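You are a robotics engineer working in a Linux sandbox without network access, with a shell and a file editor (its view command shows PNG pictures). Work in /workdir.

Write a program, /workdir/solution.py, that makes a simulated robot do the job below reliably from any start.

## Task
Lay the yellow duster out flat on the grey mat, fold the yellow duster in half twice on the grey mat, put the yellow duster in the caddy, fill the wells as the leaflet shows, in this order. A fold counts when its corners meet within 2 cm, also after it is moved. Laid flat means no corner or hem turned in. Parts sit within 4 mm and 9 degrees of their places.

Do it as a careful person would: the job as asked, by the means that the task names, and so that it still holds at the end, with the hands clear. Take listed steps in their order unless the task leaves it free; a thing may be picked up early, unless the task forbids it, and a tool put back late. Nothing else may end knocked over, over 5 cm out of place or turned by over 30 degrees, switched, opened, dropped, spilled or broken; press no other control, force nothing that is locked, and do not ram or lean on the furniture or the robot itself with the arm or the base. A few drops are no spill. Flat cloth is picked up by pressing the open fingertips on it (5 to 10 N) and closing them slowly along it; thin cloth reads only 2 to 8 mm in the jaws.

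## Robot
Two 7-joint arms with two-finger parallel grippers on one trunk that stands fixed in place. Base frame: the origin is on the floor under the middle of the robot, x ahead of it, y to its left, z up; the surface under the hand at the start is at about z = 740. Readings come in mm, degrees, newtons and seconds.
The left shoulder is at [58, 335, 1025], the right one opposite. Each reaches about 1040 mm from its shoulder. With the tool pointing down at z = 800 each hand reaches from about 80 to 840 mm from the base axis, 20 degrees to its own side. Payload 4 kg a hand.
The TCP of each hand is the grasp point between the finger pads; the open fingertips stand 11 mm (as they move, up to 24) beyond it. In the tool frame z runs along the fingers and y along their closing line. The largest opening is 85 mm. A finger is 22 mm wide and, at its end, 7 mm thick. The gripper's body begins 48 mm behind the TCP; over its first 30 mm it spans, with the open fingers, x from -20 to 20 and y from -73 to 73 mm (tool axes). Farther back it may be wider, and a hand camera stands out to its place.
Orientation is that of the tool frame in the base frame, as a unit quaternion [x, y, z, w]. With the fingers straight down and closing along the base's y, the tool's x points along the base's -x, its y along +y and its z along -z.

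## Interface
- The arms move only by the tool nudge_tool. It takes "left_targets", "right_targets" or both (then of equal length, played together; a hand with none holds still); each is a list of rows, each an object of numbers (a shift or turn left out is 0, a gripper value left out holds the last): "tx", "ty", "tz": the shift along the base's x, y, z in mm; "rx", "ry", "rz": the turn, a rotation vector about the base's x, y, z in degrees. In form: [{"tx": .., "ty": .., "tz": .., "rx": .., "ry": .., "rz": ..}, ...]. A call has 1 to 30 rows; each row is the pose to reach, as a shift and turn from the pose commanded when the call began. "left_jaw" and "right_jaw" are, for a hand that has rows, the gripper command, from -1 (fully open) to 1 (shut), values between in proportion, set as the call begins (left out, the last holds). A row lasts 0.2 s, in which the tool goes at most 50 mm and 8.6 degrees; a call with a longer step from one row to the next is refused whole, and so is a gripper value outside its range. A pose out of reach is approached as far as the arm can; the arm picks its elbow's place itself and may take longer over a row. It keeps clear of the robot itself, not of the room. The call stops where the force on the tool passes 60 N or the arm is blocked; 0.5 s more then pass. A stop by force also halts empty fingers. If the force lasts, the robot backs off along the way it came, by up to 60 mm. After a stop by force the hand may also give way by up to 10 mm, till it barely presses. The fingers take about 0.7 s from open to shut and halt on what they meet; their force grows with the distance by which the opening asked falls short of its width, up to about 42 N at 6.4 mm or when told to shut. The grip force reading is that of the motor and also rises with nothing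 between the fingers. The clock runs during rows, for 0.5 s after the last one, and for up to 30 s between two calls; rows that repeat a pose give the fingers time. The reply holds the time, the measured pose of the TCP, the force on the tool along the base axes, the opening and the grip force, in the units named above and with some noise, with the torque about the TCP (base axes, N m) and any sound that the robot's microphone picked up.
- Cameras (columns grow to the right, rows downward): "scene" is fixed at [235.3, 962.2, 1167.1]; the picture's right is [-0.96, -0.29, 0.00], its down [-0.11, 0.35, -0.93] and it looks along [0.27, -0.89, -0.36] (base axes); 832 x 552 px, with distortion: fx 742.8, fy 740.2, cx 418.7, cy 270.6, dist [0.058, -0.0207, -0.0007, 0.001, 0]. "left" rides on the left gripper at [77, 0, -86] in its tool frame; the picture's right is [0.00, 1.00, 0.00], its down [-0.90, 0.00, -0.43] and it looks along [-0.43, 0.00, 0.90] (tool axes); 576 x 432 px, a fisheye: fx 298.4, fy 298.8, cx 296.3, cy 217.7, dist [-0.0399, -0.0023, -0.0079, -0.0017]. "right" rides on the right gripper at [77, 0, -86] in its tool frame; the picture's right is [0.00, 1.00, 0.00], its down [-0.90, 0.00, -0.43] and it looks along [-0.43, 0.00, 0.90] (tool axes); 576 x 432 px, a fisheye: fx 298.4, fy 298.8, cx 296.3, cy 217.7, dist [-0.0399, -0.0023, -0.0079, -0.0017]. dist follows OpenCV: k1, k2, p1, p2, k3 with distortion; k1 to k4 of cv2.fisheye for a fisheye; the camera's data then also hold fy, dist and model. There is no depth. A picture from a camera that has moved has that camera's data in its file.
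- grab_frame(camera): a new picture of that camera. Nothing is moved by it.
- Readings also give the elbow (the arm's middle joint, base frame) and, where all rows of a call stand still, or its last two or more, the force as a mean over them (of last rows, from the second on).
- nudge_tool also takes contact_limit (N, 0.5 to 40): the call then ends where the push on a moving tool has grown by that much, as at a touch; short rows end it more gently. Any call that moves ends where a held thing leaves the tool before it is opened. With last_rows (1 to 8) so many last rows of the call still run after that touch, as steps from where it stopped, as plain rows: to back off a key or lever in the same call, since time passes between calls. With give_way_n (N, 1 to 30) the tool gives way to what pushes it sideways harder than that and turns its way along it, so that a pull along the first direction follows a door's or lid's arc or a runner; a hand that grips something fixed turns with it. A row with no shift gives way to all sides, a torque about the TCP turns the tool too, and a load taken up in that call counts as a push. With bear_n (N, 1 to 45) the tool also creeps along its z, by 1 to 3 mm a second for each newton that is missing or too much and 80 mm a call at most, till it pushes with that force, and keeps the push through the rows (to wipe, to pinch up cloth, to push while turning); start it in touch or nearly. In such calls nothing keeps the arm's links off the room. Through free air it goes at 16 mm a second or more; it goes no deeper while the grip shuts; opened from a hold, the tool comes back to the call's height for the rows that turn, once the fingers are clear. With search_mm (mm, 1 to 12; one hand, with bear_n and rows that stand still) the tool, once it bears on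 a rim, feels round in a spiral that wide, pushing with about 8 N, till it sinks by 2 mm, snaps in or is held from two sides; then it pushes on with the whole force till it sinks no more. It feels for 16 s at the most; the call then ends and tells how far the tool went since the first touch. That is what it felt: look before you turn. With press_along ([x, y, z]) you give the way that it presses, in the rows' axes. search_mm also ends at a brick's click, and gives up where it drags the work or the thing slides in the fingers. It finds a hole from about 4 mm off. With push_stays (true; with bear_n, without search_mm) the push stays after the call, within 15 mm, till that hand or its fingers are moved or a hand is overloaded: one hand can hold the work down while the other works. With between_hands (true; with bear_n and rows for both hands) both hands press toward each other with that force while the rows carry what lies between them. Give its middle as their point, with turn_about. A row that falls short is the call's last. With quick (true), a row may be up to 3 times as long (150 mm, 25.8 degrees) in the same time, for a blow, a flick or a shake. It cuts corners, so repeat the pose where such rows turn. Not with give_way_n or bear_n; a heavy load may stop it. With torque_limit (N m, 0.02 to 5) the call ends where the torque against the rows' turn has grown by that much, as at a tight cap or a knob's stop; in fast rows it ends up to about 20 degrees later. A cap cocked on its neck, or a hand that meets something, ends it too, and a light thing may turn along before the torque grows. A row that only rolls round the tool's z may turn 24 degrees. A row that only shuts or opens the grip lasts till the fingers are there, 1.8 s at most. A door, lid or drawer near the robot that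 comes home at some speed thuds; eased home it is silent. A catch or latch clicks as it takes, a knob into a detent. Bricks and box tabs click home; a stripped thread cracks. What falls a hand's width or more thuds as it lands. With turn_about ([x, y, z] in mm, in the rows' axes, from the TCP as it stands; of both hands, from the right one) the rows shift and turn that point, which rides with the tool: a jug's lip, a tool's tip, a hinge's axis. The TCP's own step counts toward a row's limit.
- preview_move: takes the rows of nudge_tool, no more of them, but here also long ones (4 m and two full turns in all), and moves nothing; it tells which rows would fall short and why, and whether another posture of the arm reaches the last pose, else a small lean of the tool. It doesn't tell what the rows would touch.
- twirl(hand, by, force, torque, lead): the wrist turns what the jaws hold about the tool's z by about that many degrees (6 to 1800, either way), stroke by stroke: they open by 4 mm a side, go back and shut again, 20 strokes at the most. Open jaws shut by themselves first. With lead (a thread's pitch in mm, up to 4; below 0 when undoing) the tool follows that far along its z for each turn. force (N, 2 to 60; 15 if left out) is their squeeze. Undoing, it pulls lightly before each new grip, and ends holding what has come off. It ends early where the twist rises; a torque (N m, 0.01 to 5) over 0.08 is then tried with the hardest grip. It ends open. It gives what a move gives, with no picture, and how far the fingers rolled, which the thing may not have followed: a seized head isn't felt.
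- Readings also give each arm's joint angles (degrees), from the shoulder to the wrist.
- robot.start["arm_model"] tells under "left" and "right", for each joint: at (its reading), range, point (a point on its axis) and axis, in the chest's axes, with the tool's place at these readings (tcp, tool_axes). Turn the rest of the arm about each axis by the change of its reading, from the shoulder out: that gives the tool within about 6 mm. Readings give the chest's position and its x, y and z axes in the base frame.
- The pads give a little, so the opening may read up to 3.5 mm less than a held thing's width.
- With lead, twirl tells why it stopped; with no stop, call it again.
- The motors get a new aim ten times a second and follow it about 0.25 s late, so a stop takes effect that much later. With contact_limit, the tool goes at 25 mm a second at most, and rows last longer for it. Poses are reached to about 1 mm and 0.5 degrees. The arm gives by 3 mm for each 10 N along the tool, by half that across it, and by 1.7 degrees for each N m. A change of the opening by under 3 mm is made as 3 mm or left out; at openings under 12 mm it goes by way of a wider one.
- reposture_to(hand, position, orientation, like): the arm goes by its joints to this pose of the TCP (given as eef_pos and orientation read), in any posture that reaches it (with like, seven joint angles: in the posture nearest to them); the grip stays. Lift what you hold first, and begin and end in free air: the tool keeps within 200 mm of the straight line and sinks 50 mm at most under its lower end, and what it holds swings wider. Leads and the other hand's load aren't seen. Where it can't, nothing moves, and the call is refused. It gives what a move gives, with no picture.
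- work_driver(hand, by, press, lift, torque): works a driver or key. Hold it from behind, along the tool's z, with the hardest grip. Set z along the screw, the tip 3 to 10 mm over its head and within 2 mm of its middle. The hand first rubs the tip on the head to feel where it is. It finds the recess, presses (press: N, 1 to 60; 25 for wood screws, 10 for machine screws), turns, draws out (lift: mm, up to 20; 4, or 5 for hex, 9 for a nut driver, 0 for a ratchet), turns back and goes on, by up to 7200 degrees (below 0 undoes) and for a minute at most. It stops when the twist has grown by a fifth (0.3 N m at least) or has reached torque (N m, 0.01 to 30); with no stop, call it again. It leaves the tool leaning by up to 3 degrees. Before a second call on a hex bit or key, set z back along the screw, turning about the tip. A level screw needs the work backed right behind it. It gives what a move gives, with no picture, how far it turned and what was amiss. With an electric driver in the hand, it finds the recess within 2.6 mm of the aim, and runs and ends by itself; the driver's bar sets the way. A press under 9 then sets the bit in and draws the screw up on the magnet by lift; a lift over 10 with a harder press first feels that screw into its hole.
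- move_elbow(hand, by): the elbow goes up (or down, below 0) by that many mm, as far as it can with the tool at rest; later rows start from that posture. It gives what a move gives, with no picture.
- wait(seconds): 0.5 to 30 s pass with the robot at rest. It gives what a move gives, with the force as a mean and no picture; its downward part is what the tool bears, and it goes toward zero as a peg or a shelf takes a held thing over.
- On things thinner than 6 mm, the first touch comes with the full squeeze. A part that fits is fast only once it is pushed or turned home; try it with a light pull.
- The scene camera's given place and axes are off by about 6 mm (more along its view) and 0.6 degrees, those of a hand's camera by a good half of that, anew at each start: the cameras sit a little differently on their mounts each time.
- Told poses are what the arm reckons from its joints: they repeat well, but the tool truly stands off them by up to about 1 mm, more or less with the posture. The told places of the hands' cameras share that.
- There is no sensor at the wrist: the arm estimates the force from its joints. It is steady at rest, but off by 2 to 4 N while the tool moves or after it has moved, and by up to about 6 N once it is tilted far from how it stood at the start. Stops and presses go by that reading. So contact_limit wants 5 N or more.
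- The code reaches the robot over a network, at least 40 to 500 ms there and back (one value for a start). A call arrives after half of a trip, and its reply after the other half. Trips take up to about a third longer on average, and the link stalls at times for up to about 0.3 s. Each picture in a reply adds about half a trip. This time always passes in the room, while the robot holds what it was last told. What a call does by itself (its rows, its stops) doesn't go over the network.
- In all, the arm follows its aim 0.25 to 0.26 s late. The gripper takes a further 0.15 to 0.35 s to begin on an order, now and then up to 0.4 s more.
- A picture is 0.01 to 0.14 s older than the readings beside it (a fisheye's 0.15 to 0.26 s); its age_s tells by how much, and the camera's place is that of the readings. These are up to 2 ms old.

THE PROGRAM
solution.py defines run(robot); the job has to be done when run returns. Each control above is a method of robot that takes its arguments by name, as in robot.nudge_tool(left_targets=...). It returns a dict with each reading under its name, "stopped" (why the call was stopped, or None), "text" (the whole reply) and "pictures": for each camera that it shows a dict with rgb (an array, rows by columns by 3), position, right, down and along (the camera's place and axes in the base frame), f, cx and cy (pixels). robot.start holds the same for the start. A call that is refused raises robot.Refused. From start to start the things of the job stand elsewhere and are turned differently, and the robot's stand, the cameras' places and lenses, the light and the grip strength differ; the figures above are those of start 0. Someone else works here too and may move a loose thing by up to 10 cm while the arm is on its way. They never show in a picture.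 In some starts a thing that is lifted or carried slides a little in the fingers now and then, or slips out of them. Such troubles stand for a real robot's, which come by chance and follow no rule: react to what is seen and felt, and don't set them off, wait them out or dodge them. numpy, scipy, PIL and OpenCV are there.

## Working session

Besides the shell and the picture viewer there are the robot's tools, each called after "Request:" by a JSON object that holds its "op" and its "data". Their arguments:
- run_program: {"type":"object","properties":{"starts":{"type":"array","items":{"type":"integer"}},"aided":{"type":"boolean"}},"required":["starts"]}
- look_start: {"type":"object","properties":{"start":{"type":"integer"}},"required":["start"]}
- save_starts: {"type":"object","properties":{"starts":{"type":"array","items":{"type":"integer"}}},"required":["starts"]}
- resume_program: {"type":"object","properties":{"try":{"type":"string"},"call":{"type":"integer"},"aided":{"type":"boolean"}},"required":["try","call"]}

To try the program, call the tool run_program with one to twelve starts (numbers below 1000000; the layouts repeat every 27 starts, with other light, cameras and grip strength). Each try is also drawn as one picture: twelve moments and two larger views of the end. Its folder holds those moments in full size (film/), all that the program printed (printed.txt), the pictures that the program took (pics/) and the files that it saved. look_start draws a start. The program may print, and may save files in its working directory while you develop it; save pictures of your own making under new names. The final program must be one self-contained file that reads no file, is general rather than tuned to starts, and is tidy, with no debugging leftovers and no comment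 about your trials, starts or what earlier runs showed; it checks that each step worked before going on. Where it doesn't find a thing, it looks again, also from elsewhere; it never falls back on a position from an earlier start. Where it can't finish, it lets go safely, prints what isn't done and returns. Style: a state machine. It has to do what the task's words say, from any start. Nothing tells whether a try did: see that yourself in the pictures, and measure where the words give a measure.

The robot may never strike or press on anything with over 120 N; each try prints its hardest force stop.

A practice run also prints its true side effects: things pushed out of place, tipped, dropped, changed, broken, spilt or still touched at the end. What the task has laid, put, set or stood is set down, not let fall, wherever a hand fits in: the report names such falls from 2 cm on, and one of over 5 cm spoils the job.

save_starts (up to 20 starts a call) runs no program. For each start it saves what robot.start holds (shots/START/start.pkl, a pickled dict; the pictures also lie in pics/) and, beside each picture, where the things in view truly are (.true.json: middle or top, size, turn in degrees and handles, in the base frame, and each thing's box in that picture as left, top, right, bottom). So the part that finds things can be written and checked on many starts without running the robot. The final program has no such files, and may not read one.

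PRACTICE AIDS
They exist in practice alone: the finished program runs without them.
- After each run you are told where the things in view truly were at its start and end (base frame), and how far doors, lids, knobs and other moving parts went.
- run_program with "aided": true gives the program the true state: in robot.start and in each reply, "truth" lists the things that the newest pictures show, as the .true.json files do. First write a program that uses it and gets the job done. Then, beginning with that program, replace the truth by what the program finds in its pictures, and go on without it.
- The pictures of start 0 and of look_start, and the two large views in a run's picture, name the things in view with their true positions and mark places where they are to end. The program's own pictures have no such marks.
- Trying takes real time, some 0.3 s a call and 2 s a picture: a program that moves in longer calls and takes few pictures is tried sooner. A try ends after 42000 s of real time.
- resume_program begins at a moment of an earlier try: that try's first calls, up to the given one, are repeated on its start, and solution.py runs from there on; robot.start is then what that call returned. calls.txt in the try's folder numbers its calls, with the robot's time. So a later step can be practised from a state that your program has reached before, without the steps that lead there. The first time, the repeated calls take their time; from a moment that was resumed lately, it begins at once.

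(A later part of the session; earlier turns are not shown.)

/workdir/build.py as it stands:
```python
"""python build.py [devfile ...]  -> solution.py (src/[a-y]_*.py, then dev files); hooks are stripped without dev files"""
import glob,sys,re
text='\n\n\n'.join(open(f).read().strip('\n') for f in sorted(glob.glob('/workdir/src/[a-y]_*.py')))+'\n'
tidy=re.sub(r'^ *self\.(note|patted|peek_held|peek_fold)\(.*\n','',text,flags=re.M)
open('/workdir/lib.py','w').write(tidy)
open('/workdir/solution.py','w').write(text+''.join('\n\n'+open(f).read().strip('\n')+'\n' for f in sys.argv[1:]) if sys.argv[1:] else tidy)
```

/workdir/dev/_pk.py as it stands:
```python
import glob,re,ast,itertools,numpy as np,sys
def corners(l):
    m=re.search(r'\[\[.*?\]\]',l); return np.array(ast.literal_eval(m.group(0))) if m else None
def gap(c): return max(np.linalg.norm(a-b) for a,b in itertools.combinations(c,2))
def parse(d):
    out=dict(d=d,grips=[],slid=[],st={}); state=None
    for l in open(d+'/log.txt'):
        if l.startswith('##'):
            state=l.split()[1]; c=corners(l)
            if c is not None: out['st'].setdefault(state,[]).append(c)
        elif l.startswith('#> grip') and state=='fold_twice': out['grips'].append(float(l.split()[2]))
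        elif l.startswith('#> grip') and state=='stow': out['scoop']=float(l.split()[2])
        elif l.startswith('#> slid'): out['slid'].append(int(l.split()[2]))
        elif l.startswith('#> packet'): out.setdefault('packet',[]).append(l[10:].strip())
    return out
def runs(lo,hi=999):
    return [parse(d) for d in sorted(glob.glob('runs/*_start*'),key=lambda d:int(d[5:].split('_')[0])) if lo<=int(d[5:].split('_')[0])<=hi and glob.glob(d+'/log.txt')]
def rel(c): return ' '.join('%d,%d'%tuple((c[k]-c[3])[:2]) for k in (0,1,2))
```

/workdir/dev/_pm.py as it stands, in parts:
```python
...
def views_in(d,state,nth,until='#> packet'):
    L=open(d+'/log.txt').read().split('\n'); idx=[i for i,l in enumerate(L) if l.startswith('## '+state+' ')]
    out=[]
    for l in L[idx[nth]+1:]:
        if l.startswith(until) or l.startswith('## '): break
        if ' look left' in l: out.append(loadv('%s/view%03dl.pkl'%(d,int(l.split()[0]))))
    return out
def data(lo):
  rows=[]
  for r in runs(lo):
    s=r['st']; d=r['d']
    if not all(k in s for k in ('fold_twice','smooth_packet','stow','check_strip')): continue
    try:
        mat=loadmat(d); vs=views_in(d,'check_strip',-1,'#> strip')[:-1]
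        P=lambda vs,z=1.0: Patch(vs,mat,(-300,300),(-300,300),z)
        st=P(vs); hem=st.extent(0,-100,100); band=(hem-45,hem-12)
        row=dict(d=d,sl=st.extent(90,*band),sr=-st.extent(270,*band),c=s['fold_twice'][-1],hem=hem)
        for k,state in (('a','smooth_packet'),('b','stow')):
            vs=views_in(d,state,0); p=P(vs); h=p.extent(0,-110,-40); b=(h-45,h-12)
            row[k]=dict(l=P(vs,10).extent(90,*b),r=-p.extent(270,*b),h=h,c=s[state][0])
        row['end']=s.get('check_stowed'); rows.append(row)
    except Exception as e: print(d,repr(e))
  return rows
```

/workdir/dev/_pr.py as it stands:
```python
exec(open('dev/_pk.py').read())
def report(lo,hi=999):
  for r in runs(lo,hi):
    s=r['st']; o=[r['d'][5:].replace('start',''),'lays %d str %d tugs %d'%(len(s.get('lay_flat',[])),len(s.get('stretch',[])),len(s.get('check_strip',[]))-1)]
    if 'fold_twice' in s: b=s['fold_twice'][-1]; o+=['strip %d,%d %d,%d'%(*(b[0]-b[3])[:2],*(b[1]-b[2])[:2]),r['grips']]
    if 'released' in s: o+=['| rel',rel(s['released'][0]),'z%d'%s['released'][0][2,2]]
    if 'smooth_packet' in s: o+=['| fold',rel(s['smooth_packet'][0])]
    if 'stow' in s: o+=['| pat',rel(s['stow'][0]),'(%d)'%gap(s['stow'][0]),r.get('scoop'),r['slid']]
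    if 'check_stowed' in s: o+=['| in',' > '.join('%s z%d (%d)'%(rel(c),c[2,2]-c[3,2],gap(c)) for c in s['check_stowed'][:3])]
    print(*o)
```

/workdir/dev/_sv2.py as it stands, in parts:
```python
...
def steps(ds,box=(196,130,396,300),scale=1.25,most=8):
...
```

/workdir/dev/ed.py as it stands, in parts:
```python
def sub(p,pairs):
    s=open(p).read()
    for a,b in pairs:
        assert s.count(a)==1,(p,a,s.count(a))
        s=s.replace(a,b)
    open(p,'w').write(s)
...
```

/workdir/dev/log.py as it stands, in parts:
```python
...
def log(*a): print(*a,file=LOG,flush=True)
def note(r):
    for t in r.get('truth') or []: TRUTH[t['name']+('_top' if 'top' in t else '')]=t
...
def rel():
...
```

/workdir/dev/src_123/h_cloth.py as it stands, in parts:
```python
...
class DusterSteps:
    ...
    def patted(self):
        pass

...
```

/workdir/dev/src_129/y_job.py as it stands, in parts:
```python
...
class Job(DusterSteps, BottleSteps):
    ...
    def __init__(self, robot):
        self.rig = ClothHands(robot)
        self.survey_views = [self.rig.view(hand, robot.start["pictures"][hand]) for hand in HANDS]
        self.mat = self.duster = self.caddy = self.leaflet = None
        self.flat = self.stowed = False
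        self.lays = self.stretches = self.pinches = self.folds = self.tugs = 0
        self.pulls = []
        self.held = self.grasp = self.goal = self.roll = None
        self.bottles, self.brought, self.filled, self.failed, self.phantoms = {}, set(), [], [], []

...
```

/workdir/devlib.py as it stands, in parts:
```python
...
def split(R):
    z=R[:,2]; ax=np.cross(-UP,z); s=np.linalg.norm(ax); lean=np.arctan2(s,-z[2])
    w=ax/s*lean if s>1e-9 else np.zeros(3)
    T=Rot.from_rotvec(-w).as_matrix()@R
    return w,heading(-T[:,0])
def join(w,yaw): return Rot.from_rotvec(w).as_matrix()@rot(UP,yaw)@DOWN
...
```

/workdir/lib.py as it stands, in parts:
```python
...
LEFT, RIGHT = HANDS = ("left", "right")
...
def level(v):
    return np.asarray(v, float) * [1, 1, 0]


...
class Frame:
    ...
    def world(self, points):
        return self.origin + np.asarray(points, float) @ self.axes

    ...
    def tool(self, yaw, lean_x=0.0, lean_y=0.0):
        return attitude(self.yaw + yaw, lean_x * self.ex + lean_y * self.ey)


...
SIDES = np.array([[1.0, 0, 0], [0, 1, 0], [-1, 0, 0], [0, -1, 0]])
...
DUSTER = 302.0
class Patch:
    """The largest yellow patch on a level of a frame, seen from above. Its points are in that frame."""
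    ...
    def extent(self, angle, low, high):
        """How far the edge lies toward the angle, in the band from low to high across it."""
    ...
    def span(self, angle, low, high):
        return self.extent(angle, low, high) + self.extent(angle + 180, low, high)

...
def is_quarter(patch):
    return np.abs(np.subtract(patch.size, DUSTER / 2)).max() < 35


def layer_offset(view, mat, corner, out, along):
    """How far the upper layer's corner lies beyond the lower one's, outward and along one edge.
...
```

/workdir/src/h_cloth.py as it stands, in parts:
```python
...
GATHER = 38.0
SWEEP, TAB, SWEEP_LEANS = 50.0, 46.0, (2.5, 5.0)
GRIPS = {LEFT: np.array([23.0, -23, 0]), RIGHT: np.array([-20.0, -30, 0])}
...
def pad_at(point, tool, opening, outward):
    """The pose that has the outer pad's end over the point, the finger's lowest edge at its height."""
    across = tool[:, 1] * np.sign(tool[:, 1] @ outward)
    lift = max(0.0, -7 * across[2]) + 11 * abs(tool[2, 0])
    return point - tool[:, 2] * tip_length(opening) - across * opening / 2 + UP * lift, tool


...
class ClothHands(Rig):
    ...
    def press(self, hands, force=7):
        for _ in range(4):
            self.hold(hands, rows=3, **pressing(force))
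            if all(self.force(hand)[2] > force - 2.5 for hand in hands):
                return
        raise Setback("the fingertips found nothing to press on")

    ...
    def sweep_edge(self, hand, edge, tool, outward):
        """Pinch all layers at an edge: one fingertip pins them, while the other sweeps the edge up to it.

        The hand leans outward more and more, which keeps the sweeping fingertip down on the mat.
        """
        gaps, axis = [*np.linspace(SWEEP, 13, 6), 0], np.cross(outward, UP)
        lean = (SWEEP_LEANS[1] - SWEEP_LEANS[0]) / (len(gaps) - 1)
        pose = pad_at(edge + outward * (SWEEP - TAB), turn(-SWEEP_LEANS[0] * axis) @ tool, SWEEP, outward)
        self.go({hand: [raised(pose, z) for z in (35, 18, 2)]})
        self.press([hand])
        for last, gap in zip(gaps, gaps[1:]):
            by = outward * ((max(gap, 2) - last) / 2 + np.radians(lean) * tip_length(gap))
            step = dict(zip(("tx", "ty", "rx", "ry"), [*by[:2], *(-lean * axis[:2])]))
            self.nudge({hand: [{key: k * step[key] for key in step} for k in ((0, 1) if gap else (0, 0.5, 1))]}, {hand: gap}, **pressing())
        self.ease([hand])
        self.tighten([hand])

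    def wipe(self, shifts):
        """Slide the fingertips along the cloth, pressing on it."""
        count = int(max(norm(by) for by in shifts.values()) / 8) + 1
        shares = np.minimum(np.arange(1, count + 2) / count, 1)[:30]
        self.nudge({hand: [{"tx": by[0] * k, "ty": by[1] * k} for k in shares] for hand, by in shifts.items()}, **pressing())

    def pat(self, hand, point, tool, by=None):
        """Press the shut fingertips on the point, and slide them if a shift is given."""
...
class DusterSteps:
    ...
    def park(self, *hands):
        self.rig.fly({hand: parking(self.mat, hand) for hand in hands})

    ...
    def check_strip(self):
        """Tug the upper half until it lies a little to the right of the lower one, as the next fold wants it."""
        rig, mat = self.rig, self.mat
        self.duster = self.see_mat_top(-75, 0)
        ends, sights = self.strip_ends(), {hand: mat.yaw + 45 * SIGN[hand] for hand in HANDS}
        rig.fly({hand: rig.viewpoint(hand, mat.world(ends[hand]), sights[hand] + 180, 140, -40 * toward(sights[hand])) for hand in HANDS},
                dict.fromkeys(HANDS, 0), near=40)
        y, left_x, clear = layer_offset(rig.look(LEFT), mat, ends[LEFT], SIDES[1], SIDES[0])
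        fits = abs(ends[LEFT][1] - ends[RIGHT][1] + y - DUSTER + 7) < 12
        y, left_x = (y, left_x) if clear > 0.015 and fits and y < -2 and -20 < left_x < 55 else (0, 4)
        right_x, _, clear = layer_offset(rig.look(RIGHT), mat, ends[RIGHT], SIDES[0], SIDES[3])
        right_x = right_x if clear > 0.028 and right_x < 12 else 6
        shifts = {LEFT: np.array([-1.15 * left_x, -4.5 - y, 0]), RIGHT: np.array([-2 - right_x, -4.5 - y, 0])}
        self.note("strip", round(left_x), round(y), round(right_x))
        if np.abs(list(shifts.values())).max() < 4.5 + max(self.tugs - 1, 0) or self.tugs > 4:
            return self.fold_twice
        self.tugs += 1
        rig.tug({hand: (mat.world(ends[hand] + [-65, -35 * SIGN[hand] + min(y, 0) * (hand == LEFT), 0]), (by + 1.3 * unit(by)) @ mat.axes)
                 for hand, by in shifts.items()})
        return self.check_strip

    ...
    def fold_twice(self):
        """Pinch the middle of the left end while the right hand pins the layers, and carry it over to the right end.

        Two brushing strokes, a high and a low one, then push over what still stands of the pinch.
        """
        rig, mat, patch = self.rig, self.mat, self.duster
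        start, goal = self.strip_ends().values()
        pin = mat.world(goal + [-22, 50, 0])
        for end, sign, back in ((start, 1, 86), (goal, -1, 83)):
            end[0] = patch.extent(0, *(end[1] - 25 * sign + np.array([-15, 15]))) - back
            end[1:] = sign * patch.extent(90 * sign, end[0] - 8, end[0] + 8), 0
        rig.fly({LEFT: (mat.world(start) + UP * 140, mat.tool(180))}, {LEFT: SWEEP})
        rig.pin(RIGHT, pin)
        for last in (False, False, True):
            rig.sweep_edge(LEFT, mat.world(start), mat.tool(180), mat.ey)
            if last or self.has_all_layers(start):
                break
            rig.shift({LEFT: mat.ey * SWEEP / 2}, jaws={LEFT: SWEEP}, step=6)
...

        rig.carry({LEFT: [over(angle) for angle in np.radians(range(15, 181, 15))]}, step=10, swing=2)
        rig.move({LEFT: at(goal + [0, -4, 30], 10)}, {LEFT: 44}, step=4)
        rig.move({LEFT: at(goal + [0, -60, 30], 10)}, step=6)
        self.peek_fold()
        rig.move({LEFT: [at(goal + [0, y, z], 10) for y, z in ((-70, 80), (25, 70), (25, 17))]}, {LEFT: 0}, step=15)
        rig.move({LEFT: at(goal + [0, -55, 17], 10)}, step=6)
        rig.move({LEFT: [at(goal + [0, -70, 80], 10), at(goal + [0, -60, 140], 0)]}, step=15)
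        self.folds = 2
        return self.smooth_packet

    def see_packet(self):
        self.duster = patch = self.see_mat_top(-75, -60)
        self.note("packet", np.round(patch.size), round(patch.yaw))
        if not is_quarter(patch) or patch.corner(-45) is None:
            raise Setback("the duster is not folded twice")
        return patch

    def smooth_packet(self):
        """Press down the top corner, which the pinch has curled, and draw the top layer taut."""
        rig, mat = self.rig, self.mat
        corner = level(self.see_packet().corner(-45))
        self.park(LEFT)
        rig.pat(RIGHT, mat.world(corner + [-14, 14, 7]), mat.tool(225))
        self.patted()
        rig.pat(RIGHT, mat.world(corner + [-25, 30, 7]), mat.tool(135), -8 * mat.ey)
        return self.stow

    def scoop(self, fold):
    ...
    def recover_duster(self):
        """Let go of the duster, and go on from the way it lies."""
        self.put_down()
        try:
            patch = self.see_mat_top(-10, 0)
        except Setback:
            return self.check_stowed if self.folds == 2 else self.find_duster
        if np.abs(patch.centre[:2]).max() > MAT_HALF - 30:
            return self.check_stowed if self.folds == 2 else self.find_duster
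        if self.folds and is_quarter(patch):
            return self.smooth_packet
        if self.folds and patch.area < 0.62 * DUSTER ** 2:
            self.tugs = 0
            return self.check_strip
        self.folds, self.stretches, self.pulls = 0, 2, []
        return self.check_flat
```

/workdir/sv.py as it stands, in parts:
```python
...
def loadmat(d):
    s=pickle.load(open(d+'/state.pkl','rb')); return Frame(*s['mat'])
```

Request:
{"op": "resume_program", "data": {"try": "129_start767", "call": 112, "aided": true}}

```text
start 767: the program ran to its end; ended at 305 s after 47 calls; force stops 0; side effects: none; picture: runs/133_start767/film.png
truly, at the start (base frame, mm): yellow duster middle [735.0, -456.0, 741.0], its own corners [[940.0, -536.0, 741.0], [815.0, -261.0, 742.0], [538.0, -385.0, 741.0], [680.0, -540.0, 749.0]], 98% lying open; grey mat top [595.0, -100.0, 744.0], turned -86.0 degrees; caddy top [531.0, 220.0, 746.0], turned -90.0 degrees; caddy middle [580.0, 220.0, 755.0], turned -90.0 degrees; silver paint bottle middle [399.0, 395.0, 755.0], turned -94.0 degrees; gold paint bottle middle [690.0, 477.0, 783.0], turned -159.0 degrees; black paint bottle middle [715.0, 368.0, 783.0], turned -123.0 degrees; white glue bottle middle [648.0, 558.0, 757.0], turned -7.0 degrees; red paint dauber middle [423.0, 445.0, 770.0], turned -60.0 degrees; blue paint dauber middle [628.0, 443.0, 776.0], turned 170.0 degrees; green paint dauber middle [520.0, 338.0, 769.0], turned 103.0 degrees; orange paint dauber middle [580.0, 337.0, 770.0], turned 56.0 degrees; grey mat middle [595.0, -100.0, 742.0], turned -86.0 degrees
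truly, at the end (base frame, mm): yellow duster middle [514.0, -189.0, 748.0], its own corners [[586.0, -265.0, 745.0], [590.0, -256.0, 747.0], [588.0, -249.0, 757.0], [588.0, -253.0, 745.0]], 26% lying open; grey mat top [595.0, -100.0, 744.0], turned -86.0 degrees; caddy top [531.0, 220.0, 746.0], turned -90.0 degrees; caddy middle [580.0, 220.0, 755.0], turned -90.0 degrees; silver paint bottle middle [399.0, 395.0, 755.0], turned -94.0 degrees; gold paint bottle middle [690.0, 477.0, 783.0], turned -159.0 degrees; black paint bottle middle [715.0, 368.0, 783.0], turned -123.0 degrees; white glue bottle middle [648.0, 558.0, 757.0], turned -7.0 degrees; red paint dauber middle [423.0, 445.0, 770.0], turned -60.0 degrees; blue paint dauber middle [628.0, 443.0, 776.0], turned 170.0 degrees; green paint dauber middle [520.0, 338.0, 769.0], turned 103.0 degrees; orange paint dauber middle [580.0, 337.0, 770.0], turned 56.0 degrees; grey mat middle [595.0, -100.0, 742.0], turned -86.0 degrees
```

Request:
{"op": "resume_program", "data": {"try": "129_start767", "call": 112, "aided": true}}

```text
start 767: the program ran to its end; ended at 320 s after 53 calls; force stops 0; side effects: none; picture: runs/134_start767/film.png
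truly, at the start (base frame, mm): yellow duster middle [735.0, -456.0, 741.0], its own corners [[940.0, -536.0, 741.0], [815.0, -261.0, 742.0], [538.0, -385.0, 741.0], [680.0, -540.0, 749.0]], 98% lying open; grey mat top [595.0, -100.0, 744.0], turned -86.0 degrees; caddy top [531.0, 220.0, 746.0], turned -90.0 degrees; caddy middle [580.0, 220.0, 755.0], turned -90.0 degrees; silver paint bottle middle [399.0, 395.0, 755.0], turned -94.0 degrees; gold paint bottle middle [690.0, 477.0, 783.0], turned -159.0 degrees; black paint bottle middle [715.0, 368.0, 783.0], turned -123.0 degrees; white glue bottle middle [648.0, 558.0, 757.0], turned -7.0 degrees; red paint dauber middle [423.0, 445.0, 770.0], turned -60.0 degrees; blue paint dauber middle [628.0, 443.0, 776.0], turned 170.0 degrees; green paint dauber middle [520.0, 338.0, 769.0], turned 103.0 degrees; orange paint dauber middle [580.0, 337.0, 770.0], turned 56.0 degrees; grey mat middle [595.0, -100.0, 742.0], turned -86.0 degrees
truly, at the end (base frame, mm): yellow duster middle [513.0, -199.0, 750.0], its own corners [[583.0, -262.0, 745.0], [582.0, -228.0, 770.0], [579.0, -215.0, 759.0], [587.0, -253.0, 745.0]], 24% lying open; grey mat top [595.0, -101.0, 744.0], turned -86.0 degrees; caddy top [531.0, 220.0, 746.0], turned -90.0 degrees; caddy middle [580.0, 220.0, 755.0], turned -90.0 degrees; silver paint bottle middle [399.0, 395.0, 755.0], turned -94.0 degrees; gold paint bottle middle [690.0, 477.0, 783.0], turned -159.0 degrees; black paint bottle middle [715.0, 368.0, 783.0], turned -123.0 degrees; white glue bottle middle [648.0, 558.0, 757.0], turned -7.0 degrees; red paint dauber middle [423.0, 445.0, 770.0], turned -60.0 degrees; blue paint dauber middle [628.0, 443.0, 776.0], turned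 170.0 degrees; green paint dauber middle [520.0, 338.0, 769.0], turned 103.0 degrees; orange paint dauber middle [580.0, 337.0, 770.0], turned 56.0 degrees; grey mat middle [595.0, -101.0, 742.0], turned -86.0 degrees
```

```bash
cd /workdir; for d in runs/13[34]_start767; do grep "^## rel\|^## end\|^#> [gv]\|^!!" $d/log.txt; done; python - <<'E'
exec(open('dev/_sv2.py').read())
steps(['133_767','134_767'],(166,60,406,320),0.9,9)
E
```

```text
#> variant FROM=129; PRE=6
#> grip 4.0 0.0
## released [[-20, -164, 1], [-15, -155, 3], [-17, -148, 14], [-17, -152, 1]] top 21 open 0.26
## end 47 [[-20, -164, 1], [-15, -155, 3], [-17, -148, 13], [-17, -152, 1]] top 21 open 0.26
#> variant FROM=129; SWEEP,TAB,SWEEP_LEANS=64.,60.,(2.,5.)
#> grip 2.9 0.0
## released [[-23, -160, 1], [-20, -124, 19], [-24, -114, 16], [-18, -152, 1]] top 45 open 0.23
## end 53 [[-23, -160, 1], [-22, -126, 26], [-24, -113, 15], [-18, -152, 1]] top 35 open 0.24
```

View /workdir/v/a.png

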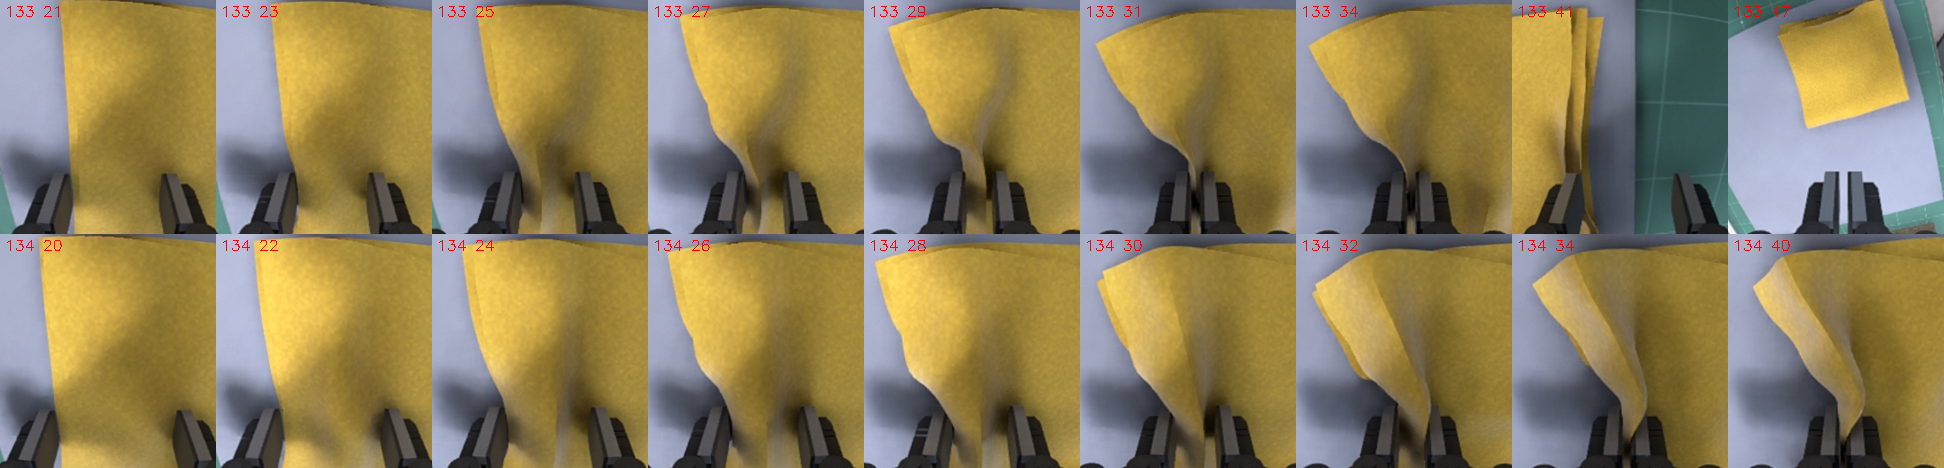

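```bash
cd /workdir && python - <<'E'
exec(open('dev/_pm.py').read())
rows=[]
for r in runs(121,130):
    d=r['d']; L=open(d+'/log.txt').read().split('\n'); mat=loadmat(d) if 'check_strip' in r['st'] else None
    for k,c in enumerate(r['st'].get('check_strip',[])):
        try:
            vs=views_in(d,'check_strip',k,'#> strip'); p=Patch(vs[:-1],mat,(-300,300),(-300,300))
            hem=p.extent(0,-100,100); ys=p.outline[p.outline[:,0]>hem-45,1]; e=np.percentile(ys,[97,3])
            y,x,clear=layer_offset(vs[-1],mat,np.array([hem,e[0],2.5]),SIDES[1],SIDES[0])
            rows.append((d[5:],k,(c[1]-c[2])[1],(c[0]-c[3])[1],y,clear,e[0]-e[1],p.span(90,hem-40,hem-15),c[1,1]-c[0,1],x,(c[1]-c[2])[0]))
        except Exception as ex: pass
pickle.dump(rows,open('dev/_strips2.pkl','wb'))
A=np.array([r[2:] for r in rows],float)
ok=(A[:,0]<-1)&(A[:,0]>-20)&(A[:,1]<0)
print(len(A),ok.sum())
for name,est in (('line',A[:,2]),('pct',300-A[:,4]),('span',300-A[:,5])):
    e=(est-A[:,0])[ok]; print(name,np.median(e).round(1),np.percentile(e,[2,10,25,75,90,98]).round(1))
for r in rows:
    if abs(r[4]-r[2]+1.5)>3.5: print(r[0],r[1],np.round(r[2:],3))
E
```

```text
165 128
line -2.2 [-9.  -4.2 -3.2 -1.2 -0.6  0.6]
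pct 4.0 [1.5 2.  3.  5.  6.  6.8]
span 5.0 [2.5 3.  4.  6.  7.  8.5]
121_start706 1 [ -2.    -7.   -49.95   0.01 297.   298.   297.   -21.   -48.  ]
121_start706 2 [ -6.    -9.   -49.44   0.01 300.   301.   296.   -22.5  -53.  ]
121_start704 0 [ -9.   -20.   -15.06   0.04 302.   300.   296.     2.5    7.  ]
121_start704 1 [  7.     5.    -1.25   0.01 295.   296.   289.    37.5  -28.  ]
121_start704 2 [ 12.     7.   -31.62   0.01 295.   296.   291.    -2.5  -38.  ]
121_start704 3 [  8.     5.     2.25   0.01 296.   297.   292.    36.5  -42.  ]
125_start724 0 [-30.   -31.    -4.4    0.01 314.88 294.   299.     1.5   48.  ]
125_start724 1 [-35.   -36.   -28.45   0.01 323.94 297.   298.    41.5   45.  ]
125_start724 2 [-41.   -41.   -38.76   0.03 330.67 329.   297.    40.5   40.  ]
125_start724 3 [-45.   -46.   -50.91   0.05 335.   335.   298.    38.5   39.  ]
125_start724 5 [-57.   -55.     0.45   0.01 305.36 243.5  295.    20.    35.  ]
125_start724 6 [-57.   -55.   -52.99   0.05 336.49 293.   295.     4.5   35.  ]
125_start724 7 [-16.   -34.    -9.75   0.04 276.26 262.   291.    25.    26.  ]
125_start724 8 [-20.   -42.   -15.25   0.04 264.07 263.   293.    23.5   24.  ]
125_start724 9 [-24.   -49.   -19.25   0.04 260.   258.   292.    19.5   21.  ]
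125_start724 10 [-29.   -52.   -25.55   0.04 260.   257.   289.    16.    17.  ]
125_start733 0 [  8.   -42.   -21.62   0.01 294.   292.   295.    -2.5    2.  ]
125_start733 1 [  5.   -49.   -21.38   0.01 296.   294.   298.    -5.    -1.  ]
125_start733 2 [  3.   -53.    -3.19   0.03 298.   297.   300.    -0.5   -4.  ]
125_start733 3 [  0.   -55.    -5.67   0.04 301.02 300.   299.    -0.5   -1.  ]
126_start739 1 [ -1.    -7.    -6.75   0.03 300.   299.   302.     0.    -2.  ]
126_start740 0 [  2.    -2.   -20.1    0.01 298.   295.   301.    -2.     2.  ]
126_start737 1 [ -3.   -10.     0.25   0.02 300.   299.   300.    35.    -2.  ]
126_start741 0 [ -6.   -13.   -11.15   0.04 301.24 300.   300.     4.     7.  ]
126_start741 2 [ -4.   -10.    -9.75   0.03 299.   297.   299.     0.    -3.  ]
129_start766 1 [ -3.    -4.   -15.53   0.02 299.   298.   300.    -1.     0.  ]
129_start766 2 [  5.     5.   -69.5    0.01 301.   300.   299.   -82.5   -2.  ]
129_start760 0 [  1.    -2.    -4.25   0.03 299.   296.   301.     0.     2.  ]
129_start760 1 [ -2.    -5.    -7.76   0.03 300.   300.   301.    -0.5    2.  ]
```

```bash
cd /workdir && python - <<'E'
exec(open('dev/ed.py').read())
sub('src/h_cloth.py',[
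("SWEEP, TAB, SWEEP_LEANS = 50.0, 46.0, (2.5, 5.0)","SWEEP, TAB, STAGGER, SWEEP_LEANS = 50.0, 46.0, 6.0, (2.5, 5.0)"),
("""        The hand leans outward more and more, which keeps the sweeping fingertip down on the mat.
""","""        The top layer is first slid back a little. The hand leans outward more and more, which keeps the sweeping fingertip down.
"""),
("pose = pad_at(edge + outward * (SWEEP - TAB), turn","pose = pad_at(edge + outward * (SWEEP - TAB + STAGGER), turn"),
("""        self.press([hand])
        for last, gap in zip""","""        self.press([hand])
        self.wipe({hand: -outward * STAGGER})
        for last, gap in zip"""),
("""        fits = abs(ends[LEFT][1] - ends[RIGHT][1] + y - DUSTER + 7) < 12
        y, left_x = (y, left_x) if clear > 0.015 and fits and y < -2 and -20 < left_x < 55 else (0, 4)
""","""        by_length = DUSTER - 6 - (ends[LEFT][1] - ends[RIGHT][1])
        seen = clear > 0.015 and abs(y + 2 - by_length) < 6.5 - y / 10 and y < -2 and -20 < left_x < 55
        y, left_x = ((y + 2 + by_length) / 2, left_x) if seen else (0, 4)
"""),
("""        if np.abs(list(shifts.values())).max() < 4.5 + max(self.tugs - 1, 0) or self.tugs > 4:
""","""        if (np.abs(list(shifts.values())) < np.add([4.5, 2.5, 1], max(self.tugs - 1, 0))).all() or self.tugs > 4:
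"""),
("""        self.note("strip", round(left_x), round(y), round(right_x))""","""        self.note("strip", round(left_x), round(y, 1), round(right_x))"""),
("""        pin = mat.world(goal + [-22, 50, 0])
""","""        pin = mat.world(goal + [-22, 50, 0])
        self.right_end = patch.extent(270, goal[0] - 45, goal[0] - 12)
"""),
("""        self.folds = 2
        return self.smooth_packet
""","""        self.folds, self.tugs = 2, 0
        return self.smooth_packet
"""),
('''        """Press down the top corner, which the pinch has curled, and draw the top layer taut."""
        rig, mat = self.rig, self.mat
        corner = level(self.see_packet().corner(-45))
        self.park(LEFT)
        rig.pat(RIGHT, mat.world(corner + [-14, 14, 7]), mat.tool(225))
        self.patted()
        rig.pat(RIGHT, mat.world(corner + [-25, 30, 7]), mat.tool(135), -8 * mat.ey)
        return self.stow
''','''        """Press down the top corner, which the pinch has curled. Draw the top half taut, or back if it lies beyond the lower one."""
        rig, mat, patch = self.rig, self.mat, self.see_packet()
        corner = level(patch.corner(-45))
        beyond = patch.extent(270, corner[0] - 45, corner[0] - 12) - self.right_end
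        back = np.clip(1.5 * (beyond - 8), -8, 18)
        self.note("beyond", beyond)
        if self.tugs > 2 or self.tugs and back < 6:
            return self.stow
        self.park(LEFT)
        if not self.tugs:
            rig.pat(RIGHT, mat.world(corner + [-14, 14, 7]), mat.tool(225))
        rig.pat(RIGHT, mat.world(corner + [-25, 30, 7]), mat.tool(135), back * mat.ey)
        self.tugs += 1
        return self.smooth_packet if back > 0 else self.stow
'''),
("""        if self.folds and is_quarter(patch):
            return self.smooth_packet
""","""        if self.folds and is_quarter(patch):
            return self.stow
"""),
])
sub('src/y_job.py',[("self.mat = self.duster = self.caddy = self.leaflet = None","self.mat = self.duster = self.right_end = self.caddy = self.leaflet = None")])
E
python build.py dev/log.py dev/x9.py; python - <<'E'
import re
s=open('/workdir/dev/_pr.py').read()
s=s.replace("o+=['| fold',rel(s['smooth_packet'][0])]","o+=['| fold',' > '.join(rel(c) for c in s['smooth_packet'])]")
open('/workdir/dev/_pr.py','w').write(s)
E
```

```text
(no output)
```

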